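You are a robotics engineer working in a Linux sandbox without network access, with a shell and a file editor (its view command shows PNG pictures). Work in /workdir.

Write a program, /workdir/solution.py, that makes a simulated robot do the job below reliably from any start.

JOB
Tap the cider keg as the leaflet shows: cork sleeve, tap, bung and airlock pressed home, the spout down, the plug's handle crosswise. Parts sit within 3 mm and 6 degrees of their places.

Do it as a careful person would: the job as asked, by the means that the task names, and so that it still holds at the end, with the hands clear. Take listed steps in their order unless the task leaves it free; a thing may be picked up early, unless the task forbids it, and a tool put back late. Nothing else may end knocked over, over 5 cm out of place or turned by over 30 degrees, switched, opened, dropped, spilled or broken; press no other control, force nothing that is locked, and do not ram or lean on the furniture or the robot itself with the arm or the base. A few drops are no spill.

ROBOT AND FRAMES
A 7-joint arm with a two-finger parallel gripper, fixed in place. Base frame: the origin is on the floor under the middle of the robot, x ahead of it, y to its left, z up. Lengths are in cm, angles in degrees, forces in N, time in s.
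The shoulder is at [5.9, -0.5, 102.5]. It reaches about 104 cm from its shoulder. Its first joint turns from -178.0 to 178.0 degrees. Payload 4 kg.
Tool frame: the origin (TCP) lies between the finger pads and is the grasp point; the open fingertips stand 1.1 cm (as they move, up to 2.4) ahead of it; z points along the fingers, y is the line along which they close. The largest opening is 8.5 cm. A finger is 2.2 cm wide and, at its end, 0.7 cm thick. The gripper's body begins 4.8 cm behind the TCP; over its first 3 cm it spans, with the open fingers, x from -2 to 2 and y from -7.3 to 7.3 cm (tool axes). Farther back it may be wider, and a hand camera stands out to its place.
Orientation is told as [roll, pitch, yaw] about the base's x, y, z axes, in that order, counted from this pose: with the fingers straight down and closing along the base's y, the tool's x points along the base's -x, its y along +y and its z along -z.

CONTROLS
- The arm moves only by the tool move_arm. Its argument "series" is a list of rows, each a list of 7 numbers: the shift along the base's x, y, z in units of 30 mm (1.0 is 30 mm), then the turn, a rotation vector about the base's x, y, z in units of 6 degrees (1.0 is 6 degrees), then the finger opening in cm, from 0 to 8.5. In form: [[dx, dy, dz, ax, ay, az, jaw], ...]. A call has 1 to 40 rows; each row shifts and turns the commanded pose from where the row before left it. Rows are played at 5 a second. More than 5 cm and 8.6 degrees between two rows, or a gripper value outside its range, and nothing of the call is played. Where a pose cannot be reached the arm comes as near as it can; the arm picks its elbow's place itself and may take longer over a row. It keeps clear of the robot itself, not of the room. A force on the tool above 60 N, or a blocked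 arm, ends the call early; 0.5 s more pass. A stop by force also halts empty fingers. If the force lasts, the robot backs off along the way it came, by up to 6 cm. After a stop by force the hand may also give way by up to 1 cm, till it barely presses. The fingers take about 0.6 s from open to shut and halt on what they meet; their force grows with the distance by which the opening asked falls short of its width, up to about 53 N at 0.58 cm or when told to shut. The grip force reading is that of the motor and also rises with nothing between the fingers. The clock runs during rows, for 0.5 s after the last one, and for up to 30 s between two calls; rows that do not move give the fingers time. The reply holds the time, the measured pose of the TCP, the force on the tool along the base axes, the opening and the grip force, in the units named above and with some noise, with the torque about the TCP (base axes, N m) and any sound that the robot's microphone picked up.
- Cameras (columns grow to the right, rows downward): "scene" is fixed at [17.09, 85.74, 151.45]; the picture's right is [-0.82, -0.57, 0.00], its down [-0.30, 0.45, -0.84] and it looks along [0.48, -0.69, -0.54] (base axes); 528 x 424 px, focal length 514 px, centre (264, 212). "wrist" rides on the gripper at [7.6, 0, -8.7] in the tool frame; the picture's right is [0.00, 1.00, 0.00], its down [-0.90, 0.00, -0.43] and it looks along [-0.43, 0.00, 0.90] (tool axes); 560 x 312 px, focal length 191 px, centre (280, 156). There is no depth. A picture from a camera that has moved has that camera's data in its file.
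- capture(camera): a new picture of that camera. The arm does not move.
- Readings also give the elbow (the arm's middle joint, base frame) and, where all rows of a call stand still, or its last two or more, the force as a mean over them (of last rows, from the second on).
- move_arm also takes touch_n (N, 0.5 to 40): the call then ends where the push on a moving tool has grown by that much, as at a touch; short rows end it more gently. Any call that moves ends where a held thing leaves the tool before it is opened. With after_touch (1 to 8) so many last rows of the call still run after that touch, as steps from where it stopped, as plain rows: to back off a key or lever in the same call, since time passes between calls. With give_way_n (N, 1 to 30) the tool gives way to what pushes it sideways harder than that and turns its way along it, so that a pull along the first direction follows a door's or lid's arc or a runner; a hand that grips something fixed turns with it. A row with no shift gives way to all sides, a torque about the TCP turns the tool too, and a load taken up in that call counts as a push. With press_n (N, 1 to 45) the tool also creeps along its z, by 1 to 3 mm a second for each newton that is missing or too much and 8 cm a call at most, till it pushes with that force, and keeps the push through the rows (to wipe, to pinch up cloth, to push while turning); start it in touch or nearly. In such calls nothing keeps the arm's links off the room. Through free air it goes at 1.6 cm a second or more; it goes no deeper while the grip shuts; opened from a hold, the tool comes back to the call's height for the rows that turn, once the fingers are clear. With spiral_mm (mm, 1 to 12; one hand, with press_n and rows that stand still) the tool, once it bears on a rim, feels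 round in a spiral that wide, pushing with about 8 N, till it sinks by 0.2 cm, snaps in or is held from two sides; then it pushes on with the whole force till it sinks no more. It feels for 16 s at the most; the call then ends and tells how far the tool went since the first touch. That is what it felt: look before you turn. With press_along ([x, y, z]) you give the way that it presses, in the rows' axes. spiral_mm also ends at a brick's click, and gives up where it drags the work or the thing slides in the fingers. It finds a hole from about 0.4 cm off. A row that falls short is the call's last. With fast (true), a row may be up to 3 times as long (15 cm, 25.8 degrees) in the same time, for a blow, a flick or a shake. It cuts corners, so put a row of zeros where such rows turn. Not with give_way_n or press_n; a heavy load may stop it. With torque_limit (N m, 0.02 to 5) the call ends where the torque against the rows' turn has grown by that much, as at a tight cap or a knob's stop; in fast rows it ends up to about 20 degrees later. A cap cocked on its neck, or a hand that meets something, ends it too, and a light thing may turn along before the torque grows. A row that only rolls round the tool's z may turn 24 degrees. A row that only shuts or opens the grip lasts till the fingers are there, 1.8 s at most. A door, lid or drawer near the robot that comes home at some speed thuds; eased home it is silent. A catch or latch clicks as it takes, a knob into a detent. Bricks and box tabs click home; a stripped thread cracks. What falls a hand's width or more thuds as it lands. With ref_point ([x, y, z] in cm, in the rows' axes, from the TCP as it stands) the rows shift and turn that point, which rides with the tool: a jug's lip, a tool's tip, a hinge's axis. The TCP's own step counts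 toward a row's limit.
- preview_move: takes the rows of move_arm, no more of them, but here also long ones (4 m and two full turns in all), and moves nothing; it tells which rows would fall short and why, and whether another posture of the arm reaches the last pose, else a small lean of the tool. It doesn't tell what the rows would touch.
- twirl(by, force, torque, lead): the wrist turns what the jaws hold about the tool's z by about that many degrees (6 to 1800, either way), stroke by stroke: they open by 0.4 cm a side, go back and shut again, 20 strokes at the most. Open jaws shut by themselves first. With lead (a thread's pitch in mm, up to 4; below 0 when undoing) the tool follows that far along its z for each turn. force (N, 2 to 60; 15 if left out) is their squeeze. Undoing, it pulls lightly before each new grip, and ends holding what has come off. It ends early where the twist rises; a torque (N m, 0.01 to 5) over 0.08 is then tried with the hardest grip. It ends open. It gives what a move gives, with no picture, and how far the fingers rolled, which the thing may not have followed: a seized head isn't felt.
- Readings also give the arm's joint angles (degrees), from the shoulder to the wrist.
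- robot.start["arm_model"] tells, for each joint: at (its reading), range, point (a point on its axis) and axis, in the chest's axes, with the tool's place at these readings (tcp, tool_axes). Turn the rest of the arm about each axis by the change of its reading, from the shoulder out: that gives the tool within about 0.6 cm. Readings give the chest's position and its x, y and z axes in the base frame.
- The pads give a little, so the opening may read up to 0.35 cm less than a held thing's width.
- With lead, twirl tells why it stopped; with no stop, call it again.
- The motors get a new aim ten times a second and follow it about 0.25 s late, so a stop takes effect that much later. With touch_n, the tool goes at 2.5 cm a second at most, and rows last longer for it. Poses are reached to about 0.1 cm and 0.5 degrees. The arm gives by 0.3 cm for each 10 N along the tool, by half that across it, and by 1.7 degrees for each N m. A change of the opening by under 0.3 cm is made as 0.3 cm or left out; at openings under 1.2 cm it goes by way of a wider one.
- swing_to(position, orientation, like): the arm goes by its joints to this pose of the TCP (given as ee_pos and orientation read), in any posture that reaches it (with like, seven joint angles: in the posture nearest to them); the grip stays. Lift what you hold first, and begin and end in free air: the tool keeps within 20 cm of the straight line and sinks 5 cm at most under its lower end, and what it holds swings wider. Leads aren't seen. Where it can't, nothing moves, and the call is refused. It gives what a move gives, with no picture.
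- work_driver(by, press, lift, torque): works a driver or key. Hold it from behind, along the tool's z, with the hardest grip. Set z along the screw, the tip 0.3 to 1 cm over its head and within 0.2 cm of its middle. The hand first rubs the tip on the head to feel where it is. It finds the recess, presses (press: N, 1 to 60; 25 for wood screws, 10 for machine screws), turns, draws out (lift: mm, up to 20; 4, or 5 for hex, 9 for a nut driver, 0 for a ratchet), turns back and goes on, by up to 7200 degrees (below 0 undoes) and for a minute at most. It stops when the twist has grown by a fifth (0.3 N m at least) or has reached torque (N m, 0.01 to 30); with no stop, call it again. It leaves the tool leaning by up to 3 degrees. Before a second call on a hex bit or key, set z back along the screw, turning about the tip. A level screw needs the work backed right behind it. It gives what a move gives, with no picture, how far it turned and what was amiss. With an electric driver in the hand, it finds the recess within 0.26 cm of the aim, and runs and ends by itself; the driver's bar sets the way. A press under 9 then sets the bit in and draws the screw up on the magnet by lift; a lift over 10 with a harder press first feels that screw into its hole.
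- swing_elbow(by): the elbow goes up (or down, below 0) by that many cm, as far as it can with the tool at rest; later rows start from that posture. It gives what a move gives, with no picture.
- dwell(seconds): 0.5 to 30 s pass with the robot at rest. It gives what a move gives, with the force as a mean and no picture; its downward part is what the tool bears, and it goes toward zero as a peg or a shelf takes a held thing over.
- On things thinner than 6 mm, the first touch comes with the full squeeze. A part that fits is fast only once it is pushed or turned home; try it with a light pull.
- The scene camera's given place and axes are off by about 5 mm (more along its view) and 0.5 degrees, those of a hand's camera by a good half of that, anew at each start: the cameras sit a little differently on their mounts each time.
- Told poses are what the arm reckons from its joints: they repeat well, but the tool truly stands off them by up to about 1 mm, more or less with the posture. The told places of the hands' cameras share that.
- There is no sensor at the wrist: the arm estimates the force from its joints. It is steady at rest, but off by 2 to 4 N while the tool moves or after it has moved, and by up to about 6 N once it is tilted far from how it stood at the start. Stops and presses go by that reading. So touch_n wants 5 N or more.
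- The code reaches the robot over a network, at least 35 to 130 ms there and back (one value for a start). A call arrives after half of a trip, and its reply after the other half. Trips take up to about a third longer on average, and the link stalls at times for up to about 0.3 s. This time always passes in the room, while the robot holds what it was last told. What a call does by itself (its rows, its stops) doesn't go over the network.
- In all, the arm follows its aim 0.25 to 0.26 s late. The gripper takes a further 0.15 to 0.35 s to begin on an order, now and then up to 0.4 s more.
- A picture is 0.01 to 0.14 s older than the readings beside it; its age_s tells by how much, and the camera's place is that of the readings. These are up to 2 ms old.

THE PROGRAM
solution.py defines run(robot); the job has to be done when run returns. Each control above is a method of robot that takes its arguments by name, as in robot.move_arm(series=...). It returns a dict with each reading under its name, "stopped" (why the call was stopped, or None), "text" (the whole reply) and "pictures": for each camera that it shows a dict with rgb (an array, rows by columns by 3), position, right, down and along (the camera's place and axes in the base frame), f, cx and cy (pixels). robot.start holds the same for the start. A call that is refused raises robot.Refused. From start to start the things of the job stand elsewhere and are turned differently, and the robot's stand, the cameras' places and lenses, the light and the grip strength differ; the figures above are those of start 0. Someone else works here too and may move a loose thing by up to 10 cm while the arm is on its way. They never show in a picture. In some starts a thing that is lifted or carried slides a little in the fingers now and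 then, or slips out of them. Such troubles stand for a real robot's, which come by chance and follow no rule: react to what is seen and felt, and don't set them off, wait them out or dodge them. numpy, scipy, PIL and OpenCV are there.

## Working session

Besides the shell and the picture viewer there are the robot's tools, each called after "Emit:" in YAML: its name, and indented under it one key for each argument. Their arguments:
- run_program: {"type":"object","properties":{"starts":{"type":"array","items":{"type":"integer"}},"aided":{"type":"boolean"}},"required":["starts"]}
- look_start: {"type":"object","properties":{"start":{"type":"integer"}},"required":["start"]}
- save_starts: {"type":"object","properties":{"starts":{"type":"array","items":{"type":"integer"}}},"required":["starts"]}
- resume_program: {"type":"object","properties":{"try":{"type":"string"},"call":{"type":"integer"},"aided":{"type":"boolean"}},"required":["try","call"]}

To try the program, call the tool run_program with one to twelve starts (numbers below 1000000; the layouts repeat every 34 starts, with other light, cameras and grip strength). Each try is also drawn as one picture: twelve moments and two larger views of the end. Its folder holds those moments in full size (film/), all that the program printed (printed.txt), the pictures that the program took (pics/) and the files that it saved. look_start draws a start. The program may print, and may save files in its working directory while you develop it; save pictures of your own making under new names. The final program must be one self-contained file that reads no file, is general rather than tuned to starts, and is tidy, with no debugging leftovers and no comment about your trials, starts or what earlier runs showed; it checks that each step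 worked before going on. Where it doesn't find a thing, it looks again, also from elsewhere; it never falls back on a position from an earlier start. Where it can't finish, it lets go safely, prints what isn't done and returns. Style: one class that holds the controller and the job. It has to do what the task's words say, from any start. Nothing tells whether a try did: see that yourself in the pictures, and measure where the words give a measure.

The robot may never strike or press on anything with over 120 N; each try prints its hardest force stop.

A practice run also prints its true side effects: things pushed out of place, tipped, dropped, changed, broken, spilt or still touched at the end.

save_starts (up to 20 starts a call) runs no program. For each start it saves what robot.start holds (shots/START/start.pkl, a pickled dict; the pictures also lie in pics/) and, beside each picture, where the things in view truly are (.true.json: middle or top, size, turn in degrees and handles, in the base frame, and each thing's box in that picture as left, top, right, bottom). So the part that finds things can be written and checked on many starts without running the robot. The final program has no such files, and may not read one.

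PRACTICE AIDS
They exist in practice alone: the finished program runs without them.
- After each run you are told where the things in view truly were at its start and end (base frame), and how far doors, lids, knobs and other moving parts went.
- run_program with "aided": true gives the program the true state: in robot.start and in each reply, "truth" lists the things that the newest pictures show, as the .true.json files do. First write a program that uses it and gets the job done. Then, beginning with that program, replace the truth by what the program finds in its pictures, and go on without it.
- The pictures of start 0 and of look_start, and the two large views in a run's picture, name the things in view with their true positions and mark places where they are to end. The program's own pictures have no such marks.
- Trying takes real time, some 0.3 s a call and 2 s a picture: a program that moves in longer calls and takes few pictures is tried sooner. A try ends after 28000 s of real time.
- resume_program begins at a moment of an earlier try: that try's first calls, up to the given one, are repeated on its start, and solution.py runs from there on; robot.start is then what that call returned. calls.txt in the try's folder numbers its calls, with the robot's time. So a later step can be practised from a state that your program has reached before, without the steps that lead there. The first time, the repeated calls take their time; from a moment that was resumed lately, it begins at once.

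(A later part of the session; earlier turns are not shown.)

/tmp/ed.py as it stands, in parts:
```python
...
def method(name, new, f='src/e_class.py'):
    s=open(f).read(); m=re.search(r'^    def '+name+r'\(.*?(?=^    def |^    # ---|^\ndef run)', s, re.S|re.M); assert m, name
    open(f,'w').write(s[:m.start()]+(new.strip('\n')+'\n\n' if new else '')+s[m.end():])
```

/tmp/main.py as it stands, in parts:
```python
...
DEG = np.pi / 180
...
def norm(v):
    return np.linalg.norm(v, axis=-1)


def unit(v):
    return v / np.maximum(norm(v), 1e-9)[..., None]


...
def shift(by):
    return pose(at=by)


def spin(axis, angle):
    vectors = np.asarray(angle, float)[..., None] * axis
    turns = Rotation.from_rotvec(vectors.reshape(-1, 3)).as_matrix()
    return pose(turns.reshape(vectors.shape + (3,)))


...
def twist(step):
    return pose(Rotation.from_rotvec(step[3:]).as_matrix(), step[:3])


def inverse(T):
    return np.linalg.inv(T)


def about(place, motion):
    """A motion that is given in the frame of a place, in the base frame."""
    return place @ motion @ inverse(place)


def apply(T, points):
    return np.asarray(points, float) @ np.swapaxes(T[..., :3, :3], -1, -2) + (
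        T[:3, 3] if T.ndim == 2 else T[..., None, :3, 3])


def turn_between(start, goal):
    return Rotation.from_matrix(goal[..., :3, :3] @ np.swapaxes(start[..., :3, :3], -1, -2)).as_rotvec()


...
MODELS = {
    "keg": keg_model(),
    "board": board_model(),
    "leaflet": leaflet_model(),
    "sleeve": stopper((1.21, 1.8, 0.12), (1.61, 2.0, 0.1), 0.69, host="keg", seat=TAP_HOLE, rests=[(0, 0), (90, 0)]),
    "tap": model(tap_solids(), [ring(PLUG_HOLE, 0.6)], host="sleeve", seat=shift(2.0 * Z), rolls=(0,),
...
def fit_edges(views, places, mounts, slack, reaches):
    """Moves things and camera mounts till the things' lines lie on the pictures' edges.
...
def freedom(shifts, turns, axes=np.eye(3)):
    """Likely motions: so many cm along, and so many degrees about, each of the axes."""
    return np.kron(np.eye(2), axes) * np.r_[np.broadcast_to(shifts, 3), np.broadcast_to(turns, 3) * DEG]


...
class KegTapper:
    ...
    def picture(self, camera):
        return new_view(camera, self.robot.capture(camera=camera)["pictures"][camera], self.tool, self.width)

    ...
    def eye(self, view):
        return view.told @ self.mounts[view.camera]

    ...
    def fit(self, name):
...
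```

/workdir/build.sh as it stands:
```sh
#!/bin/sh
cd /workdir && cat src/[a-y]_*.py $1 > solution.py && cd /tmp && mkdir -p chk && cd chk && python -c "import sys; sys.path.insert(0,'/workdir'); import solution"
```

```bash
cd /workdir; sed -n 300,760p src/e_class.py
```

```text
                if name not in self.places:
                    place, sureness = self.search_fixture(name, views, area)
                    self.places.update({name: place} if sureness > 0.33 else {})
            if "keg" in self.places and "board" in self.places:
                return
            spot = self.arm.shoulder * (1, 1, 0) + 55 * heading(direction) + TABLE * Z
            views = views[1:] + [self.look_at(spot, slope(direction + np.pi, 70 * DEG), 50), self.picture("scene")]
        raise RuntimeError("the keg and the board are not to be seen")

    def survey(self):
        """Looks over the table from several sides: finds the fixtures, the cameras' mounts and the loose parts."""
        self.grip(WIDE_OPEN)
        self.find_fixtures()
        board, keg = self.places["board"], self.places["keg"]
        back = bearing(self.arm.shoulder - board[:3, 3])
        views = [self.look_at(apply(board, (0, 4, 2)), slope(back - 60 * DEG, 60 * DEG)),
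                 self.look_at(apply(board, (6, 0, 2)), slope(back + np.pi, 70 * DEG)),
                 self.look_at(apply(board, (0, -6, 2)), slope(back + 60 * DEG, 60 * DEG)),
                 self.look_at(apply(keg, (-8, 0, 12)), slope(bearing(-keg[:3, 0]) - 20 * DEG, 45 * DEG), 24)]
        self.views = views + [self.picture("scene")]
        for name, reach in (("board", 14), ("keg", 0 if self.seated else 5)):
            area = AREA[norm(AREA - self.places[name][:3, 3]) < reach]
            place, sureness = self.search_fixture(name, views, area) if reach else (None, 0)
            self.places.update({name: place} if sureness > 0.45 else {})
        self.calibrate()
        self.measure_table()
        for name in ("tap", "sleeve", "bung", "airlock", "plug"):
            if name not in self.seated and not self.in_hole(name):
                self.places.pop(name, None)
                place, sureness = self.search_part(name, self.views)
                self.places.update({name: place} if sureness > SURE else {})

    def calibrate(self):
        """Fits the fixtures and the two cameras' mounts to the survey's pictures."""
        flat = freedom((1, 1, 0), (0, 0, 3))
        near = {"keg": flat, "board": flat, "wrist": freedom(0.3, 0.3)}
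        far = {"scene": freedom((0.5, 0.5, 1), 0.5), **({"leaflet": 2 * flat} if "leaflet" in self.places else {})}
        before, fixtures = self.places["keg"], {name: self.places[name] for name in FIXTURES if name in self.places}
        for views, slack, reaches in ((self.views[:-1], near, (4, 3, 2, 2, 1.5)),
                                      (self.views, {**far, "keg": flat / 999, "board": flat / 999}, (10, 7, 5, 3)),
                                      (self.views, {**near, **far}, (3, 2, 2, 1.5))):
            fixtures, self.mounts, _ = fit_edges(views, fixtures, self.mounts, slack, reaches)
        self.places.update(fixtures)
        self.places.update({name: fixtures["keg"] @ inverse(before) @ self.places[name] for name in self.seated})

    def forget(self, name):
        self.lost[name] = self.middle(name)
        del self.places[name]

    def find(self, name):
        """Finds a loose part anew: near where it was last, then all round the keg and the board."""
        spots = [self.lost.get(name, self.middle("board")), *apply(self.places["keg"], [(-16, 0, 0), (0, 12, 0), (0, -12, 0), (16, 0, 0)]),
                 *apply(self.places["board"], [(14, 0, 0), (0, 16, 0), (-10, 0, 0)])]
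        views = []
        self.grip(WIDE_OPEN)
        for spot in spots:
            for _ in range(3):
                side = bearing(spot - self.places["keg"][:3, 3]) + self.random.uniform(-1.5, 1.5)
                views.append(self.look_at((*spot[:2], TABLE + 2), slope(side, 55 * DEG), 22))
                place, sureness = self.search_part(name, views[-3:] + [self.picture("scene")])
                if sureness < 0.4:
                    break
                before, spot = spot, apply(place, MODELS[name].middle)
                if sureness > SURE and len(views) > 1 and norm((spot - before)[:2]) < 3:
                    self.places[name] = place
                    return
        raise RuntimeError(f"the {name} is not to be seen")

    def look_in_hand(self):
        """Fits the held part anew. It may have slid between the pads, or swivelled if the picture clearly says so."""
        name, view, fits = self.held, self.picture("wrist"), []
        centre = shift(apply(self.in_hand, MODELS[name].middle))
        swivels = ((0, 0.05), (0, 6), (-20, 6), (20, 6), (-40, 6), (40, 6))
        for (angle, play), x, z in product(swivels, (0, -0.7, 0.7), (0, -0.7, 0.7)):
            guess = shift((x, 0, z)) @ centre @ spin(Y, angle * DEG) @ inverse(centre) @ self.in_hand
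            slack = {name: freedom((0.3, 0.15, 0.3), (play / 6, play, play / 6), guess[:3, :3].T)}
            places, _, support = fit_edges([view], {**self.places, name: self.tool @ guess}, self.mounts, slack,
                                           (7, 5, 3, 2, 1.5, 1.5))
            slid = norm(apply(places[name], MODELS[name].middle) - self.middle(name))
            swivelled = norm(turn_between(self.places[name], places[name]))
            if play < 1 or swivelled > 7 * DEG:
                fits.append((support[name] - 0.04 * slid - 0.12 * swivelled - 0.01 * play, places[name]))
            if fits[0][0] > 0.77:
                break
        self.places[name] = max(fits, key=lambda fit: fit[0])[1]
        self.in_hand = inverse(self.tool) @ self.places[name]

    # ------------------------------------------------------------ planning

    def seat(self, name):
        return self.places[MODELS[name].host] @ MODELS[name].seat

    def height(self, name):
        """How far a part stands out of its seat."""
        return apply(inverse(self.seat(name)), self.places[name][:3, 3])[2]

    def in_hole(self, name):
        if name not in self.places or MODELS[name].host not in ("keg", *self.seated):
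            return False
        offset = apply(inverse(self.seat(name)), self.places[name][:3, 3])
        return norm(offset[:2]) < 0.8 and -1.5 < offset[2] < MODELS[name].nose - 0.2

    def passage(self, name):
        """The motions away from its seat that a part goes through as it is put in; the farthest comes first."""
        shape = MODELS[name]
        steps = [shift(height * Z) for height in (shape.nose + STANDOFF, shape.nose / 2, -0.3)]
        twists = [spin(Z, side * shape.twists * TWIST) for side in (-1, 1) if shape.twists]
        return [about(self.seat(name), step) for step in steps + twists]

    def rate_poses(self, name, tools, jaws, motions, least):
        """How poor each pose of the tool is for taking or leaving a part; inf where it is out of reach or has less
        than the least gap. The empty hand comes and goes along its z axis, and makes the motions with the part."""
        hovering, carried = tools @ shift(-HOVER * Z), [motion @ tools for motion in motions]
        gaps, obstacles = np.full(len(tools), ROOMY), self.obstacles(without=name)
        for legs, jaw in zip(([tools, *carried], [tools, tools @ shift(-2.5 * Z)], [hovering]), (*jaws, WIDE_OPEN)):
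            for poses in legs:
                free = gaps > least
                found = clearance(poses[free], hand_points(jaw), obstacles, ROOMY, floor=TABLE - 0.3)
                gaps[free] = np.minimum(gaps[free], found)
        free, costs = gaps > least, np.full(len(tools), np.inf)
        joints, awkward = postures_along(self.arm, np.array([tools, hovering, *carried[:1], *carried[3:]])[:, free])
        costs[free] = (awkward + 0.5 * travel(self.joints, joints)).min(1)
        return costs + 1.5 * (1 + tools[:, 2, 2]) + 4 * (1 - gaps / ROOMY)

    def rate(self, name, grasps, place, motions, least=TIGHT):
        """For each grasp the best pose of the tool at a part's place, and how poor it is."""
        tools = place @ own_turns(name)[:, None] @ grasps.tool
        costs = np.zeros(tools.shape[:2])
        for jaws in set(zip(grasps.width, grasps.opening)):
            alike = (grasps.width == jaws[0]) & (grasps.opening == jaws[1])
            poses = tools[:, alike].reshape(-1, 4, 4)
            costs[:, alike] = self.rate_poses(name, poses, jaws, motions, least).reshape(len(tools), -1)
        return tools[costs.argmin(0), np.arange(len(grasps))], costs.min(0)

    def plan(self, name):
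        """Chooses how to take a part. Gives the grasp, the tool's pose for it and, if the part lies badly for
        going straight in, the places where it had better be laid down and taken anew."""
        grasps, way_in = holds(name), self.passage(name)
        tools, taking = self.rate(name, grasps, self.places[name], way_in[:2] if self.in_hole(name) else [])
        taking += sum(norm(turn_between(tools, tool)) < 20 * DEG for tool in self.tried)
        putting = self.rate(name, grasps, self.seat(name), way_in)[1]
        useful = np.isfinite(np.minimum(taking, putting))
        grasps, tools, taking, putting = grasps[useful], tools[useful], taking[useful], putting[useful]
        if np.isinf(taking).all():
            raise RuntimeError(f"the hand cannot get at the {name}")
        costs = grasps.cost + taking + putting
        cost, best, rests = costs.min(), costs.argmin(), []
        places = list(self.resting_places(name)) if cost > EASY + 3 else []
        for place in places:
            laying = grasps.cost + self.rate(name, grasps, place, LOWERING)[1]
            first, second = (laying + taking).min(), min((laying + putting).min(), 50)
            if max(first, second) + 3 < cost:
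                cost, best, rests = max(first, second) + 3, (laying + taking).argmin(), [place] + places
            if cost < EASY + 3:
                break
        if np.isinf(cost):
            raise RuntimeError(f"the {name} can neither be put in nor laid down")
        return grasps[best], tools[best], rests

    def resting_places(self, name):
        """Poses at which a part could be laid down on bare table, clear of all else; the better ones first."""
        shape = MODELS[name]
        room = inside(self.bare_table(self.views + [self.picture("scene")]))
        for other in self.places.keys() - {name}:
            for corner in apply(self.places[other], MODELS[other].skin[::20]):
                room = np.minimum(room, norm(AREA[..., :2] - corner[:2]))
        costs = (np.maximum(0, 14 - room) + 0.25 * np.abs(norm(AREA[..., :2] - self.arm.shoulder[:2]) - 52)
                 + 0.5 * np.maximum(0, 20 - self.table) + 0.08 * norm(AREA - self.middle(name)) + 99 * (room < 5))
        for _ in range(3):
            spot = AREA.reshape(-1, 3)[costs.argmin()]
            costs[norm(AREA - spot) < 6] += 99
            for tilt, roll in np.radians(shape.rests):
                for yaw in np.radians((0, 70, -70, 180) if tilt or shape.rolls else (0,)):
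                    turn = spin(Z, bearing(self.arm.shoulder - spot) + yaw) @ spin(Y, tilt) @ spin(Z, roll)
                    under = apply(turn, shape.middle) * (1, 1, 0) + apply(turn, shape.corners)[:, 2].min() * Z
                    yield shift(spot - under) @ turn

    # ------------------------------------------------------------ handling

    def pick(self, name, grasp, planned):
        """Takes a part and lifts it; gives False if it turns out to be elsewhere than it was thought to be."""
        thought, lift = self.places[name], shift(-HOVER * Z)
        self.grip(WIDE_OPEN)
        self.swing(planned @ lift, planned)
        if not self.in_hole(name):
            slack = freedom((0.25, 0.25, 0), (1, 1, 4), thought[:3, :3].T)
            place, sureness = self.refine(name, thought, [self.picture("wrist")], slack, (7, 5, 3, 2, 1.5, 1.5))
            if sureness < SURE or norm(apply(place, MODELS[name].middle) - self.middle(name)) > 0.6:
                return False
            self.places[name] = self.lay[name] = place
        tool = shift(apply(self.places[name] @ inverse(thought), planned[:3, 3]) - planned[:3, 3]) @ planned
        self.grip(grasp.opening)
        self.go(tool @ shift(-2 * Z))
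        self.go(tool, within=0.15)
        self.grip(0)
        if not -0.45 < self.width - grasp.width < 0.3:
            self.grip(grasp.opening)
            self.go(tool @ lift)
            return False
        self.held, self.in_hand, self.grasp = name, inverse(planned) @ thought, grasp
        if self.in_hole(name):
            self.draw_out()
        else:
            self.go(tool @ lift)
        self.look_in_hand()
        return True

    def draw_out(self):
        """Pulls the held part straight out of its hole."""
        name = self.held
        out = self.seat(name)[:3, 2]
        self.rest, self.strain = self.force, np.zeros(3)
        self.push(out, 30, MODELS[name].nose - self.height(name))
        self.ease()
        self.snapped.discard(name)
        self.go(shift(STANDOFF * out) @ self.tool)

    def bring(self, place, motions):
        """Brings the held part near a place, short of it by the first motion. Gives the turn about its axis that
        it is to have there, or None if the hand could not leave it at that place."""
        grasps = grasp_table([inverse(self.in_hand)], self.grasp.width, self.grasp.opening, [0])
        (tool,), (cost,) = self.rate(self.held, grasps, place, motions, least=-0.15)
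        if np.isinf(cost) or not self.reach(*(motion @ tool for motion in motions), tool @ shift(-HOVER * Z)):
            return None
        return inverse(place) @ tool @ self.in_hand

    def let_go(self):
        self.held = None
        self.grip(self.grasp.opening)
        self.go(self.tool @ shift(-HOVER * Z))

    def lay_down(self, places):
        """Lays the held part down at the first of these places at which the hand can leave it, or else where it lay."""
        for place in [*places, self.lay[self.held]]:
            turn = self.bring(place, LOWERING)
            if turn is not None:
                self.look_in_hand()
                tool = place @ turn @ inverse(self.in_hand)
                self.go(shift(2 * Z) @ tool)
                self.touch(shift(-0.15 * Z) @ tool)
                self.ease()
                self.let_go()
                return
        raise RuntimeError(f"there is no place to lay the {self.held} down")

    def fetch(self, name):
        """Takes a part so that it can be put in; one that lies badly for that is first laid down elsewhere."""
        for _ in range(8):
            if name not in self.places:
                self.find(name)
            grasp, tool, rests = self.plan(name)
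            self.tried.append(tool)
            if not self.pick(name, grasp, tool):
                self.forget(name)
            elif rests:
                self.lay_down(rests)
            else:
                return
        raise RuntimeError(f"the {name} could not be taken")

    # ------------------------------------------------------------ fitting

    def enter(self, name):
        """Starts the held part into its hole, feeling round for it under a light push."""
        shape, seat = MODELS[name], self.seat(name)
        turn = self.bring(seat, self.passage(name))
        if turn is None:
            raise RuntimeError(f"the {name} cannot be put in as it is held")

        def tool_at(offset):
            return seat @ shift(offset) @ spin(Z, -shape.twists * TWIST) @ turn @ inverse(self.in_hand)

        for aside in [np.zeros(3), *(0.5 * heading(circle(3)))]:
            self.go(tool_at((shape.nose + STANDOFF) * Z))
            self.look_in_hand()
            self.go(tool_at(aside + (shape.nose + 0.6) * Z), within=0.15)
            self.rest = self.force
            stopped = self.bear(-seat[:3, 2], FEELING_PUSH, np.zeros((3, 3)), spiral_mm=7)
            if name in self.snapped:
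                return
            tip = apply(inverse(seat) @ self.places[name], -shape.nose * Z)
            if tip[2] < (0.1 if "sank" in str(stopped) else -0.7):
                self.in_hand = inverse(self.tool) @ shift(-seat[:3, :3] @ (*tip[:2], max(0, tip[2] + 0.3))) @ self.places[name]
                self.move(tool_at(min(tip[2], -0.3) * Z + shape.nose * Z))
                return
            self.ease()
            self.go(shift(STANDOFF * seat[:3, 2]) @ self.tool)
        raise RuntimeError(f"the {name} does not go into its hole")

    def wiggle(self, name):
        """Works a part that sticks round in a narrow cone, while pushing it."""
        seat = self.seat(name)
        leans = WIGGLE * heading(circle(18)) @ seat[:3, :3].T
        leans = np.vstack([np.linspace(0, leans[0], 4), leans[1:], np.linspace(leans[0], 0, 4)])
        self.bear(-seat[:3, 2], WIGGLING_PUSH, np.diff(leans, axis=0), ref_point=(seat - self.tool)[:3, 3].tolist())

    def push_held(self, name, limit):
        if name not in self.snapped:
            self.push(-self.seat(name)[:3, 2], limit, max(self.height(name), 0.15) + 0.25)

    def twist_in(self, name):
        """A stopper that drops in loosely is drawn back, turned a little and tried again, till it bites."""
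        seat = self.seat(name)
        for left in range(2 * MODELS[name].twists, -1, -1):
            self.push(-seat[:3, 2], SLIDING_PUSH, self.height(name) - 0.3)
            if self.height(name) > 0.35 or name in self.snapped or not left:
                return
            self.ease()
            axis = pose(seat[:3, :3], self.places[name][:3, 3])
            self.move(about(axis, shift(1.1 * Z)) @ self.tool, pace=0.5)
            self.move(about(axis, spin(Z, TWIST)) @ self.tool)
            self.touch(about(axis, shift(-1.1 * Z)) @ self.tool)

    def put_in(self, name):
        """Fetches a part, puts it into its hole and pushes it as hard as the grip allows."""
        if not self.held and not (name in self.snapped and self.in_hole(name)):
            self.fetch(name)
        if self.held:
            self.enter(name)
            if MODELS[name].twists:
                self.twist_in(name)
            else:
                self.push_held(name, WIGGLING_PUSH)
                if name not in self.snapped and self.height(name) > 0.6:
                    self.wiggle(name)
            self.push_held(name, HELD_PUSH)
            self.ease()
            self.let_go()

    def press(self, name):
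        """Presses a part home with the fingertips, which bear more than the grip does."""
        grasps, seat, back = pushes(name), self.seat(name), MODELS[name].back
        out = seat[:3, 2]
        upright = pose(seat[:3, :3], apply(self.places[name], back * Z) - back * out)
        tools, costs = self.rate(name, grasps, upright, [shift(2.5 * out)])
        if np.isinf(costs).all():
            raise RuntimeError(f"the fingertips cannot get at the {name}")
        tool = tools[(costs + grasps.cost).argmin()]
        self.grip(grasps.opening[0])
        self.swing(shift(2.5 * out) @ tool, tool)
        self.go(shift(1.8 * out) @ tool, within=0.15)
        self.touch(shift(-0.4 * out) @ tool)
        self.push(-out, FIRM_PUSH, (self.tool - tool)[:3, 3] @ out + max(self.height(name), 0) + 0.6)
        if name not in self.snapped and (self.force - self.rest) @ out < 7:
            self.forget(name)
        self.ease()
        self.go(shift(2.5 * out) @ self.tool)

    def sits_right(self, name):
        """Looks at a part in its hole from two sides, and measures it against its seat."""
        shape, seat = MODELS[name], self.seat(name)
        spot, front = apply(seat, shape.middle), bearing(-self.places["keg"][:3, 0])
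        self.grip(WIDE_OPEN)
        views = [self.look_at(spot, slope(front + side * DEG, 35 * DEG), 17) for side in (-60, 60)]
        slack = {name: freedom((0.1, 0.1, 0.6), (2, 2, 8 if shape.rolls else 0)), "wrist": freedom(0.05, 0.1),
                 shape.host: freedom(0, 0)}
        fits = [fit_edges(views, {**self.places, name: seat @ shift(out * Z)}, self.mounts, slack, (5, 3, 2, 1.5, 1.5))
                for out in np.arange(0, shape.nose, 0.4)]
        places, _, support = max(fits, key=lambda fit: fit[2][name])
        if support[name] < 0.35:
            return False
        self.places[name] = places[name]
        offset, angle = norm((places[name] - seat)[:3, 3]), norm(turn_between(seat, places[name]))
        return offset < 0.3 and angle < 6 * DEG and (name in self.snapped or not shape.snaps and self.height(name) < 0.2)

    def drive_home(self, name):
        """Presses a part that is in its hole till it has snapped and is seen to sit right; gives whether it does."""
        for left in (2, 1, 0):
            if name in self.places and self.sits_right(name):
                self.places[name] = self.seat(name)
                return True
            if not left or name not in self.places:
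                return False
            self.press(name)

    # ------------------------------------------------------------ the job

    def back_off(self):
        """Takes the hand, with what it holds, a little away from whatever it has met."""
        self.ease()
        if self.held and self.in_hole(self.held) and self.held not in self.snapped:
            self.draw_out()
        elif self.held and self.in_hole(self.held):
            self.let_go()
        else:
            ways = [self.tool @ shift(-3 * Z), shift(3 * Z) @ self.tool, self.tool]
            gaps = clearance(np.array(ways), self.moving_points(), self.obstacles(without=self.held), 2.0)
            self.move(ways[gaps.argmax()], touch_n=12)

    def start_afresh(self):
        """Frees the hand and looks over the table again."""
        self.back_off()
        if self.held:
            self.lay_down(self.resting_places(self.held))
        self.survey()

    def attempt(self, step, *arguments):
        """Does a step. After a failure it starts afresh, unless only the part has got lost, and tries again."""
        trouble = None
        for tries in range(8):
            try:
                if trouble and (self.part in self.places or tries > 1):
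                    self.start_afresh()
                return step(*arguments)
            except RuntimeError as error:
                trouble = error
        raise trouble

    def fit(self, name):
        self.part, self.tried = name, []
        for _ in range(3):
            self.attempt(self.put_in, name)
            if self.attempt(self.drive_home, name):
                self.seated.append(name)
                return
            self.snapped.discard(name)
        raise RuntimeError(f"the {name} does not sit right")

    def confirm(self, name):
        """Makes sure that a part, and with it the one that it sits in, has stayed home."""
        self.part = name
        if name in self.shaken:
            self.attempt(self.press, name)
        if not self.attempt(self.drive_home, name):
            self.seated.remove(name)
            raise RuntimeError(f"the {name} has not stayed home")

    def withdraw(self):
        """Lets go of what is still held, on the table if it can, and takes the hand clear."""
        with suppress(RuntimeError):
            if self.held:
                self.attempt(self.start_afresh)
        with suppress(RuntimeError):
            if self.held:
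                self.move(shift((TABLE - self.tool[2, 3]) * Z) @ self.tool, touch_n=7)
                self.let_go()
            self.swing(read_pose(self.robot.start))

    def run(self):
        try:
            self.attempt(self.survey)
            for name in PARTS:
                self.fit(name)
            for name in ("airlock", "tap", "plug"):
                self.confirm(name)
        except RuntimeError as trouble:
            print(f"Not done: {', '.join(name for name in PARTS if name not in self.seated)}: {trouble}.")
        else:
            print("The keg is tapped.")
        self.withdraw()


def run(robot):
    KegTapper(robot).run()
```

```bash
cd /workdir; cat dbg.py; cat /tmp/t_k.py; cat /tmp/replay.py; cat /tmp/ed.py; cat /tmp/brief.py
```

```text
import pickle, time, functools, traceback
np.set_printoptions(precision=2, suppress=True, linewidth=220)
LOG = open("log.txt", "w"); RECORD = []; STATE = Record(depth=0, call=0, t=0, truth={})
TRUE = {'tap plug':'plug','cork sleeve':'sleeve','wooden tap':'tap','wooden bung':'bung','white airlock':'airlock','fittings board':'board','leaflet':'leaflet'}
def log(*a): print("  " * STATE.depth + " ".join(str(x) for x in a), file=LOG, flush=True)
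def short(x):
    if isinstance(x, np.ndarray) and x.shape == (4, 4): return f"<{x[:3,3]} z{x[:3,2]} y{x[:3,1]}>"
    if isinstance(x, np.ndarray): return str(x) if x.size < 8 else "arr"
    if isinstance(x, (float, np.floating)): return "%.2f" % x
    if isinstance(x, tuple): return "(" + ", ".join(short(v) for v in x) + ")"
    if isinstance(x, Record): return "view" if hasattr(x, "tones") else "{" + " ".join(f"{k}={short(v)}" for k, v in vars(x).items()) + "}"
    if isinstance(x, list): return f"[{len(x)}]"
    return str(x)[:60]
def trace(name, args=True):
    f = getattr(KegTapper, name)
    @functools.wraps(f)
    def g(self, *a, **k):
        log(f"> {name}", *([short(x) for x in a] if args else a[:1] if a and isinstance(a[0], str) else []), f"@{STATE.call} t{STATE.t:.0f}"); STATE.depth += 1; t0 = time.process_time()
        try: r = f(self, *a, **k)
        except RuntimeError as e: log("RAISE", e); raise
        finally: STATE.depth -= 1
        if r is not None: log(f"< {name}", short(r), "cpu %.1f" % (time.process_time() - t0))
        return r
    setattr(KegTapper, name, g)
_fe = fit_edges
SUP = []
def fit_edges(*a):
    r = _fe(*a); SUP.append(r[2]); return r
_sr = KegTapper.sits_right
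def sr(self, name):
    r = _sr(self, name); seat = self.seat(name); t = STATE.truth.get(name)
    if name not in self.places: log("sits", name, "GONE", SUP[-3:]); return r
    log("sits", name, r, "off", apply(inverse(seat), self.places[name][:3, 3]), "ang", np.degrees(seat[:3,:3].T @ turn_between(seat, self.places[name])), "sup %.2f" % max(s[name] for s in SUP[-4:] if name in s), "err", t and self.middle(name) - t["centre"])
    return r
KegTapper.sits_right = sr
_plan = KegTapper.plan
def plan(self, name):
    t0 = time.process_time(); g, tool, rests = _plan(self, name)
    log("plan", name, "w%.1f o%.1f c%.1f" % (g.width, g.opening, g.cost), "z", tool[:3, 2], "rests", len(rests), rests and rests[0][:3, 2], "cpu %.0f" % (time.process_time() - t0))
    return g, tool, rests
KegTapper.plan = plan
for n in ("survey", "find", "fetch", "pick", "bring", "lay_down", "let_go", "enter", "twist_in", "wiggle", "put_in", "push", "ease", "press", "fit", "drive_home", "draw_out", "back_off", "start_afresh", "confirm", "withdraw", "search_part", "search_fixture"):
    trace(n, args=False)
_read = KegTapper.read
def read(self, reply):
    STATE.t = reply["time_s"]
    try: return _read(self, reply)
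    finally:
        extra = ""
        name = self.held
        if name and MODELS[name].host in self.places:
            e = apply(inverse(self.seat(name)), self.places[name][:3, 3])
            if norm(e) < 6: extra = f"rel {e} F {-self.force @ self.seat(name)[:3,:3]}"
        if not getattr(STATE, "swing", 0) or reply["stopped"] or reply.get("heard"):
            log(f"#{STATE.call}", self.tool[:3, 3], f"w{self.width:.2f}", extra or f"f {self.force}", str(reply["stopped"] or "")[:50], reply.get("heard") or "", "PICS" if reply.get("pictures") else "")
KegTapper.read = read
_step = KegTapper.swing_step
def step(self, j):
    STATE.swing = 1
    try: r = _step(self, j)
    finally: STATE.swing = 0
    if not r: log("REFUSED swing", np.degrees(j))
    return r
KegTapper.swing_step = step
def picture(self, camera):
    reply = self.robot.capture(camera=camera)
    for t in reply.get("truth") or []: STATE.truth[TRUE[t["name"]]] = t
    RECORD.append(dict(call=STATE.call, camera=camera, picture=dict(reply["pictures"][camera]), tool=self.tool, width=self.width, truth=reply.get("truth"), joints=self.joints,
                       places=dict(self.places), mounts=dict(self.mounts), held=self.held, in_hand=self.in_hand, seated=list(self.seated)))
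    log(f"#{STATE.call} picture {camera} no {len(RECORD) - 1}")
    return new_view(camera, reply["pictures"][camera], self.tool, self.width)
KegTapper.picture = picture
_lih = KegTapper.look_in_hand
def lih(self):
    before = self.in_hand; r = _lih(self); d = self.in_hand @ inverse(before); m = MODELS[self.held].middle
    t = STATE.truth.get(self.held)
    log("in hand", self.held, "shift", apply(self.in_hand, m) - apply(before, m), "turn", np.degrees(turn_between(before, self.in_hand)), short(r), "err", t and self.middle(self.held) - t["centre"])
    return r
KegTapper.look_in_hand = lih
class Counted:
    def __init__(self, robot): self.r = robot; self.start = robot.start; self.Refused = robot.Refused
    def __getattr__(self, n):
        def f(**k):
            STATE.call += 1
            try: return getattr(self.r, n)(**k)
            except self.Refused as e: log("refusal:", str(e)[:200]); raise
        return f
def run(robot):
    k = KegTapper(Counted(robot))
    try: k.run()
    except Exception: traceback.print_exc(limit=-4); log(traceback.format_exc())
    pickle.dump(dict(start={a: b for a, b in robot.start.items() if a != "pictures"}, shots=RECORD, places=k.places), open("all.pkl", "wb"))
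from lib import *
from multiprocessing import Pool
def one(f):
    A=pickle.load(open(f,'rb')); S=A['shots']; out=[]; cnt=0
    k=KegTapper(Record(start=A['start']))
    for j,s in enumerate(S[:-1]):
        if not s['held'] or s['camera']!='wrist': cnt=0; continue
        cnt+=1; n=s['held']; t=[x for x in s['truth'] if NAMES[x['name']]==n]
        if cnt>2: continue
        k.places=dict(s['places']); k.mounts=s['mounts']; k.tool=s['tool']; k.held=n
        if cnt==1: k.in_hand=s['in_hand']
        k.places[n]=k.tool@k.in_hand; k.picture=lambda c:new_view('wrist',s['picture'],s['tool'],s['width'])
        tl=lambda T: np.degrees(np.arccos(np.clip(T[2,2],-1,1))); before=tl(k.places[n]); t0=time.process_time(); k.look_in_hand()
        if t: out.append((n,f.split('start')[-1][:2],cnt,before,tl(k.places[n]),t[0]['tilt'],(k.middle(n)-t[0]['centre'])@k.tool[:3,:3],time.process_time()-t0))
    return out
if __name__=='__main__':
    with Pool(2) as p: R=sum(p.map(one,sorted(glob.glob('/workdir/runs/'+sys.argv[1]+'/all.pkl'))),[])
    for n in PARTS:
        r=[x for x in R if x[0]==n]; print(n,len(r),'pos rms %.2f max %.2f'%(np.sqrt(np.mean([x[6]@x[6] for x in r])),max(norm(x[6]) for x in r)),np.mean([x[6] for x in r],0),np.std([x[6] for x in r],0),' '.join('%s.%d%s'%(x[1],x[2],x[6]) for x in r if norm(x[6])>.45),' '.join('%s.%d:%.0f>%.0f(%d)'%x[1:6] for x in r if abs(x[4]-x[5])>3.5 or abs(x[3]-x[4])>2))
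from lib import *
def state(run,j):
    A=pickle.load(open(f'/workdir/runs/{run}/all.pkl','rb')); s=A['shots'][j]
    class R:
        start=A['start']; Refused=KeyError
    k=KegTapper(R()); k.places=dict(s['places']); k.mounts=s['mounts']; k.tool=s['tool']; k.joints=s['joints']; k.width=s['width']; k.held=s['held']; k.in_hand=s['in_hand']; k.seated=list(s['seated'])
    V=[new_view(x['camera'],x['picture'],x['tool'],x['width']) for x in A['shots'][1:6]]; k.views=V; k.picture=lambda c: V[-1]
    k.swing_step=lambda j: True
    return k,A
import re,os
os.chdir('/workdir')
def sub(f, a, b, n=1):
    f=[x for x in ('src/a_geometry.py','src/b_vision.py','src/c_arm.py','src/d_grasps.py','src/e_class.py') if x[4]==f][0] if len(f)==1 else f
    s=open(f).read(); assert s.count(a)>=1, (f,a); assert n==0 or s.count(a)==n, (f,a,s.count(a)); open(f,'w').write(s.replace(a,b))
def method(name, new, f='src/e_class.py'):
    s=open(f).read(); m=re.search(r'^    def '+name+r'\(.*?(?=^    def |^    # ---|^\ndef run)', s, re.S|re.M); assert m, name
    open(f,'w').write(s[:m.start()]+(new.strip('\n')+'\n\n' if new else '')+s[m.end():])
import sys,re,glob
V='-v' in sys.argv
num=lambda pat,t:[float(x) for x in re.search(pat+r' \[(.*?)\]',t).group(1).split()]
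for f in sorted(glob.glob('/workdir/runs/'+sys.argv[1]+'/log.txt')):
    print('\n=====',f.split('/')[-2],end=''); L=open(f).read().split('\n')
    P=lambda *a:print('\n  ',*a,end='')
    for i,l in enumerate(L):
        t=l.strip(); nx=L[i+1].strip() if i+1<len(L) else ''
        if t.startswith(('> fit',)): print('\n'+t[2:],end='')
        elif t.startswith('plan'): print(' |',t.split(' ',2)[2].replace('rests 0 []','').split('cpu')[0],end='')
        elif t.startswith('RAISE') and t==L[i-1].strip() or t.startswith('> press bung'): pass
        elif t.startswith(('RAISE','refusal','> find','> lay_down','> press','< pick False','Traceback','> start_afresh','> draw_out')): P(t[:150])
        elif t.startswith('in hand') and (max(map(abs,num('turn',t)))>4 or max(map(abs,num('shift',t)))>.35): P(t.replace('None ',''))
        elif t.startswith('sits') and ('-s' in sys.argv or 'True' not in t and 'bung' not in t): P(t.split(' err')[0])
        elif t.startswith('#') and ((V and nx.startswith('> push')) or nx.startswith('> ease') and V or re.search(r'thud|click|crack|pop|left the|blocked'+('|snap' if V else ''),t)): P(' ',re.sub(r'\[[^\]]*\] w','w',t,count=1)[:130])
        elif V and t.startswith('< search_part') and float(re.search(r', (\S+)\) cpu',t).group(1))<.62: P(L[i-1].strip()[2:],t[13:45],t.split(',')[-1])
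    print('\nend',[l.strip() for l in L if l.strip().startswith('> withdraw')])
```

```bash
cd /tmp; cat > e1.py <<'EOF'
from ed import *
method('look_in_hand', '''
    def look_in_hand(self):
        """Fits the held part anew, as it may have slid or swivelled between the pads. One picture tells little of
        a slight swivel or of a slight slide along its line of sight, so these are left out."""
        name, view, fits = self.held, self.picture("wrist"), []
        before, middle = self.places[name], MODELS[name].middle
        centre = shift(apply(self.in_hand, middle))
        for angle, x, z in product((0, -20, 20, -40, 40), (0, -0.7, 0.7), (0, -0.7, 0.7)):
            guess = shift((x, 0, z)) @ centre @ spin(Y, angle * DEG) @ inverse(centre) @ self.in_hand
            slack = {name: freedom((0.3, 0.15, 0.3), (1, 6, 1), guess[:3, :3].T)}
            places, _, support = fit_edges([view], {**self.places, name: self.tool @ guess}, self.mounts, slack,
                                           (7, 5, 3, 2, 1.5, 1.5))
            slide, swivel = apply(places[name], middle) - self.middle(name), turn_between(before, places[name])
            fits.append((support[name] - 0.04 * norm(slide) - 0.12 * norm(swivel), slide, swivel))
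            if fits[0][0] > 0.77:
                break
        _, slide, swivel = max(fits, key=lambda fit: fit[0])
        sight = unit(self.middle(name) - self.eye(view)[:3, 3])
        motion = np.r_[slide - np.clip(slide @ sight, -0.25, 0.25) * sight, swivel * (norm(swivel) > 7 * DEG)]
        self.places[name] = about(shift(self.middle(name)), twist(motion)) @ before
        self.in_hand = inverse(self.tool) @ self.places[name]
''')
EOF
python e1.py; cd /workdir; ./build.sh; cd /tmp; cat lib.py | head -20; time OMP_NUM_THREADS=1 python t_k.py '02[67]_*'
```

```text
import glob,pickle,json,time,sys
src=''.join(open(f).read() for f in sorted(glob.glob('/workdir/src/[a-y]_*.py')))
open('/tmp/main.py','w').write(src)
sys.path.insert(0,'/tmp')
from main import *
np.set_printoptions(precision=2,suppress=True,linewidth=200)
def start(n): return pickle.load(open(f'/workdir/shots/{n}/start.pkl','rb'))
def toolpose(o): return pose(Rotation.from_euler('xyz',o['orientation'],degrees=True).as_matrix()@FINGERS_DOWN,o['ee_pos'])
def flat(T): return np.r_[T[:3,3],np.degrees(np.arctan2(T[1,0],T[0,0]))]
def drawfit(view,rgb,places,mounts,k=2,names=None):
    im=cv2.resize(rgb,None,fx=k,fy=k,interpolation=cv2.INTER_CUBIC)
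    for name in names or places:
        f=edge_errors(view,view.told@mounts[view.camera],name,places,1.5)
        if f:
            for p,o,w in zip(f.pixels,f.offset,f.weight): cv2.circle(im,tuple(np.round((p+.5)*k-.5).astype(int)),1,(0,255,255) if abs(o)<.9 and w>.3 else (255,0,255),-1)
    return im
def sheet(ims,out,cols):
    ims=list(ims)
    while len(ims)%cols: ims.append(ims[0]*0)
    cv2.imwrite(out,np.vstack([np.hstack(ims[j:j+cols]) for j in range(0,len(ims),cols)])[...,::-1])
sleeve 33 pos rms 0.24 max 0.46 [ 0.09 -0.01 -0.08] [0.1  0.11 0.14] 41.1[ 0.26 -0.06 -0.37] 42.1:89>89(93) 42.1:0>0(4) 51.1:88>88(95) 57.1:88>88(92)
tap 29 pos rms 0.27 max 0.40 [ 0.15  0.02 -0.16] [0.08 0.1  0.07]  
plug 52 pos rms 0.28 max 0.65 [ 0.1   0.   -0.09] [0.16 0.11 0.15] 1/.2[ 0.37  0.06 -0.26] 1/.2[ 0.43 -0.15 -0.46] 42.2[ 0.36 -0.1  -0.37] 45.2[ 0.4   0.   -0.37] 50.2[0.53 0.05 0.07] 41.1:93>93(98) 41.2:89>89(94) 41.1:95>95(100) 41.2:5>5(0) 41.2:2>14(3) 50.2:5>23(6) 50.2:2>2(7) 51.2:3>9(3)
bung 30 pos rms 0.22 max 0.51 [-0.02  0.03  0.  ] [0.13 0.11 0.14] 36.1[-0.39  0.11  0.3 ] 36.2:5>5(1) 62.2:89>89(85)
airlock 24 pos rms 0.22 max 0.39 [ 0.09  0.01 -0.07] [0.11 0.1  0.11]  36.2:3>7(1) 45.2:6>2(4)
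real	1m12.123s
user	2m18.093s
sys	0m0.920s
```

```bash
cd /tmp; cat > e1.py <<'EOF'
from ed import *
method('look_in_hand', '''
    def look_in_hand(self):
        """Fits the held part anew, as it may have slid or swivelled between the pads. One picture tells little of
        a slight swivel or of a slight slide along its line of sight, so these are left out."""
        name, view, fits = self.held, self.picture("wrist"), []
        before, middle = self.places[name], MODELS[name].middle
        centre = shift(apply(self.in_hand, middle))
        swivels = ((0, 0.1), (0, 6), (-20, 6), (20, 6), (-40, 6), (40, 6))
        for (angle, play), x, z in product(swivels, (0, -0.7, 0.7), (0, -0.7, 0.7)):
            guess = shift((x, 0, z)) @ centre @ spin(Y, angle * DEG) @ inverse(centre) @ self.in_hand
            slack = {name: freedom((0.3, 0.15, 0.3), (play / 6, play, play / 6), guess[:3, :3].T)}
            places, _, support = fit_edges([view], {**self.places, name: self.tool @ guess}, self.mounts, slack,
                                           (7, 5, 3, 2, 1.5, 1.5))
            slide, swivel = apply(places[name], middle) - self.middle(name), turn_between(before, places[name])
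            swivel *= norm(swivel) > 7 * DEG
            fits.append((support[name] - 0.04 * norm(slide) - 0.12 * norm(swivel) - 0.07 * swivel.any(), slide, swivel))
            if fits[0][0] > 0.77:
                break
        _, slide, swivel = max(fits, key=lambda fit: fit[0])
        sight = unit(self.middle(name) - self.eye(view)[:3, 3])
        slide -= np.clip(slide @ sight, -0.3, 0.3) * sight
        self.places[name] = about(shift(self.middle(name)), twist(np.r_[slide, swivel])) @ before
        self.in_hand = inverse(self.tool) @ self.places[name]
''')
EOF
python e1.py; cd /workdir; ./build.sh; cd /tmp; time OMP_NUM_THREADS=1 python t_k.py '02[2-7]_*'
```

```text
sleeve 33 pos rms 0.25 max 0.46 [ 0.1  -0.01 -0.09] [0.11 0.11 0.15] 41.1[ 0.26 -0.06 -0.37] 42.1:89>89(93) 42.1:0>0(4) 51.1:88>88(95) 57.1:88>88(92)
tap 29 pos rms 0.29 max 0.40 [ 0.16  0.02 -0.18] [0.1  0.1  0.08]  
plug 52 pos rms 0.26 max 0.65 [ 0.07  0.   -0.09] [0.14 0.11 0.15] 1/.2[ 0.43 -0.15 -0.46] 42.2[ 0.32 -0.09 -0.34] 45.2[ 0.4  -0.   -0.37] 41.1:93>93(98) 41.2:89>89(94) 41.1:95>95(100) 41.2:5>5(0) 50.2:2>2(7)
bung 30 pos rms 0.23 max 0.51 [-0.02  0.03  0.  ] [0.13 0.11 0.14] 36.1[-0.4   0.11  0.29] 36.2:5>5(1) 62.2:89>89(85)
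airlock 24 pos rms 0.23 max 0.44 [ 0.09  0.01 -0.09] [0.12 0.1  0.11]  36.2:3>6(1)
real	1m44.829s
user	3m19.074s
sys	0m0.767s
```

```bash
cd /tmp; cat t_plan.py; cat /tmp/forces.py
```

```text
from lib import *
from multiprocessing import Pool
CAL=pickle.load(open('/tmp/cal.pkl','rb')); P=pickle.load(open('/tmp/parts.pkl','rb'))
def setup(n):
    r=rec(n); k=KegTapper(Record(start=r['start'])); V=views_of(r); k.places=dict(P[n]); k.mounts=CAL[n][1]; k.views=V[2:6]+V[:1]; k.picture=lambda c: V[0]
    return k
def total(k,name,g,tool,goal,motions):
    G=grasp_table([g.tool],g.width,g.opening,[g.cost])
    return g.cost+k.rate(name,G,k.places[name],[])[1][0]+k.rate(name,G,goal,motions)[1][0]
def one(n):
    if P[n] is None: return f"{n} no data"
    k=setup(n); out=[]; t0=time.time()
    for name in PARTS:
        if name not in k.places: out.append(name+" MISSING"); k.places[name]=k.seat(name); k.seated.append(name); continue
        o=name[:3]
        for _ in range(4):
            try: g,tool,rests=k.plan(name)
            except RuntimeError as e: o+=' NONE!!! '+str(e)[:22]; break
            c=total(k,name,g,tool,*((rests[0],LOWERING) if rests else (k.seat(name),k.passage(name))))
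            o+=f" {c:.1f} w{g.width:.1f}{'s' if g.opening-g.width<.8 else ''} l{np.degrees(np.arccos(np.clip(-tool[2,2],-1,1))):.0f}"
            if not rests: break
            k.places[name]=rests[0]; o+=' =>%.0f'%np.degrees(np.arccos(np.clip(rests[0][2,2],-1,1)))
        out.append(o)
        k.places[name]=k.seat(name); k.seated.append(name)
    return f"{n%34:2d} {time.time()-t0:.0f}s "+' | '.join(out)
if __name__=='__main__':
    with Pool(2) as p:
        for o in p.imap(one,[int(a)+34 for a in sys.argv[1:]] or range(34,68)): print(o,flush=True)
import sys,re,glob
for f in sorted(glob.glob('/workdir/runs/'+sys.argv[1]+'/log.txt')):
    print('\n==',f.split('/')[-2],end=''); on=False
    for l in open(f):
        t=l.strip()
        if t.startswith('> enter'): on=not sys.argv[2:] or t.split()[2] in sys.argv[2:]; on and print('\n',t.split()[2],end=': ')
        elif t.startswith(('> let_go','RAISE')): on=False
        elif on and t.startswith('> twist_in'): print('TW',end=' ')
        elif on and 'picture' in t: print('|',end=' ')
        elif on and ' rel ' in t:
            r=[float(x) for x in re.search(r'rel \[(.*?)\]',t).group(1).split()]; F=[float(x) for x in re.search(r' F \[(.*?)\]',t).group(1).split()]
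            if 'stopped' in t: print('T(%.2f,%.2f)%.2f'%tuple(r),end=' ')
            elif -F[2]>8.5: print('%.2f:%.0f%s'%(r[2],-F[2],'*' if 'snap' in t else ''),end=' ')
```

```bash
cd /tmp; sed -i 's/k.picture=lambda c: V\[0\]$/k.picture=lambda c: V[0]; k.measure_table()/' t_plan.py; time OMP_NUM_THREADS=1 timeout 570 python t_plan.py
```

```text
 0 43s sle 6.3 w3.2 l15 | tap 2.9 w2.6 l15 | plu 2.7 w4.0 l15 | bun 4.3 w4.0 l1 | air 2.7 w3.3 l12
 1 58s sle 6.5 w3.2 l15 | tap 3.9 w2.6 l0 | plu 11.4 w4.0s l26 =>100 9.7 w4.0s l25 =>0 1.8 w4.0 l0 | bun 4.3 w4.0 l2 | air 2.4 w3.3 l14
 2 33s sle 6.4 w3.2 l14 | tap 2.8 w2.6 l15 | plu 1.6 w4.0 l3 | bun 4.5 w4.0 l3 | air 3.4 w3.3 l16
 3 32s sle 7.5 w3.2 l16 | tap 3.7 w2.6 l0 | plu 2.0 w4.0 l1 | bun 4.6 w4.0 l1 | air 6.0 w3.3 l19
 4 34s sle 6.2 w3.2 l15 | tap 2.7 w2.6 l15 | plu 1.5 w4.0 l1 | bun 4.3 w4.0 l1 | air 2.0 w3.3 l29
 5 32s sle 7.0 w3.2 l15 | tap 2.2 w2.6 l15 | plu 1.6 w4.0 l1 | bun 8.0 w4.0 l30 | air 6.2 w3.3 l24
 6 37s sle 6.1 w3.2 l12 | tap 3.1 w2.6 l15 | plu 1.7 w4.0 l17 | bun 4.6 w4.0 l3 | air 5.3 w3.3 l5
 7 48s sle 6.7 w3.2 l14 | tap 4.0 w2.6 l2 | plu 9.6 w1.1s l27 =>90 12.2 w1.1s l47 =>0 1.8 w4.0 l0 | bun 4.3 w4.0 l1 | air 2.0 w3.3 l32
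 8 30s sle 7.6 w3.2 l15 | tap 6.0 w2.6 l0 | plu 2.1 w4.0 l0 | bun 4.3 w4.0 l1 | air 2.2 w3.3 l15
 9 33s sle 6.5 w3.2 l15 | tap 3.2 w2.6 l0 | plu 1.7 w4.0 l0 | bun 4.3 w4.0 l0 | air 2.2 w3.3 l28
10 38s sle 7.8 w3.2 l16 | tap 3.0 w2.6 l15 | plu 2.0 w4.0 l16 | bun 7.0 w4.0 l30 | air 2.6 w3.3 l30
11 31s sle 7.1 w3.2 l15 | tap 4.2 w2.6 l0 | plu 1.9 w4.0 l1 | bun 4.4 w4.0 l2 | air 10.9 w3.3s l29
12 33s sle 6.6 w3.2 l14 | tap 3.0 w2.6 l0 | plu 1.5 w4.0 l1 | bun 4.4 w4.0 l1 | air 2.3 w3.3 l14
13 34s sle 6.8 w3.2 l15 | tap 3.4 w2.6 l1 | plu 2.3 w4.0 l15 | bun 4.3 w4.0 l1 | air 2.8 w3.3 l5
14 39s sle 7.1 w3.2 l15 | tap 3.2 w2.6 l15 | plu 1.6 w4.0 l14 | bun 6.0 w4.0 l15 | air 2.4 w3.3 l15
15 33s sle 6.5 w3.2 l15 | tap 2.8 w2.6 l15 | plu 2.0 w4.0 l18 | bun 4.5 w4.0 l1 | air 1.9 w3.3 l29
16 39s sle 6.5 w3.2 l15 | tap 2.3 w2.6 l15 | plu 3.2 w1.1 l16 =>0 1.5 w4.0 l0 | bun 4.4 w4.0 l1 | air 3.7 w3.3 l17
17 23s sle 6.6 w3.2 l15 | tap 3.1 w2.6 l2 | plu 1.7 w4.0 l2 | bun 4.3 w4.0 l2 | airlock MISSING
18 37s sle 6.7 w3.2 l15 | tap 2.9 w2.6 l15 | plu 3.4 w1.1 l30 =>0 1.8 w4.0 l15 | bun 4.7 w4.0 l1 | air 6.0 w3.3 l9
53 no data
20 34s sle 7.7 w3.2 l16 | tap 3.2 w2.6 l15 | plu 1.8 w4.0 l1 | bun 5.8 w4.0 l16 | air 2.8 w3.3 l29
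21 34s sle 7.5 w3.2 l16 | tap 3.5 w2.6 l0 | plu 1.9 w4.0 l0 | bun 4.6 w4.0 l0 | air 2.4 w3.3 l14
22 33s sle 7.4 w3.2 l15 | tap 5.7 w2.6 l2 | plu 2.1 w4.0 l1 | bun 4.2 w4.0 l1 | air 7.8 w3.3 l32
23 38s sle 7.8 w3.2 l16 | tap 6.0 w2.6 l1 | plu 2.1 w4.0 l0 | bun 1.7 w4.0 l14 =>90 7.6 w4.0 l60 | air 2.2 w3.3 l29
24 36s sle 7.8 w3.2 l17 | tap 2.9 w2.6 l15 | plu 2.7 w4.0 l45 =>0 1.8 w4.0 l15 | bun 4.3 w4.0 l2 | air 2.5 w3.3 l16
25 39s sle 6.3 w3.2 l13 | tap 2.7 w2.6 l15 | plu 2.3 w4.0 l15 | bun 5.6 w4.0 l15 | air 2.5 w3.3 l14
26 35s sle 6.9 w3.2 l15 | tap 3.1 w2.6 l1 | plu 1.7 w4.0 l1 | bun 4.6 w4.0 l2 | air 4.0 w3.3 l14
27 39s sle 8.6 w3.2 l16 | tap 3.0 w2.6 l15 | plu 1.8 w4.0 l14 | bun 5.6 w4.0 l16 | air 2.4 w3.3 l15
28 47s sle 6.5 w3.2 l14 | tap 4.2 w2.6 l15 | plu 2.4 w4.0 l14 | bun 3.6 w4.0 l35 =>90 8.5 w4.0 l30 | air 2.2 w3.3 l15
29 42s sle 6.2 w3.2 l13 | tap 2.3 w2.6 l15 | plu 1.6 w4.0 l15 | bun 5.6 w4.0 l14 | air 11.7 w3.3s l17
30 35s sle 6.7 w3.2 l14 | tap 3.6 w2.6 l0 | plu 1.8 w4.0 l1 | bun 4.6 w4.0 l1 | air 2.5 w3.3 l15
real	9m30.012s
user	0m0.439s
sys	0m0.047s
```

```bash
cd /workdir; ./build.sh dbg.py; cp -r src src_v4
```

```text
(no output)
```

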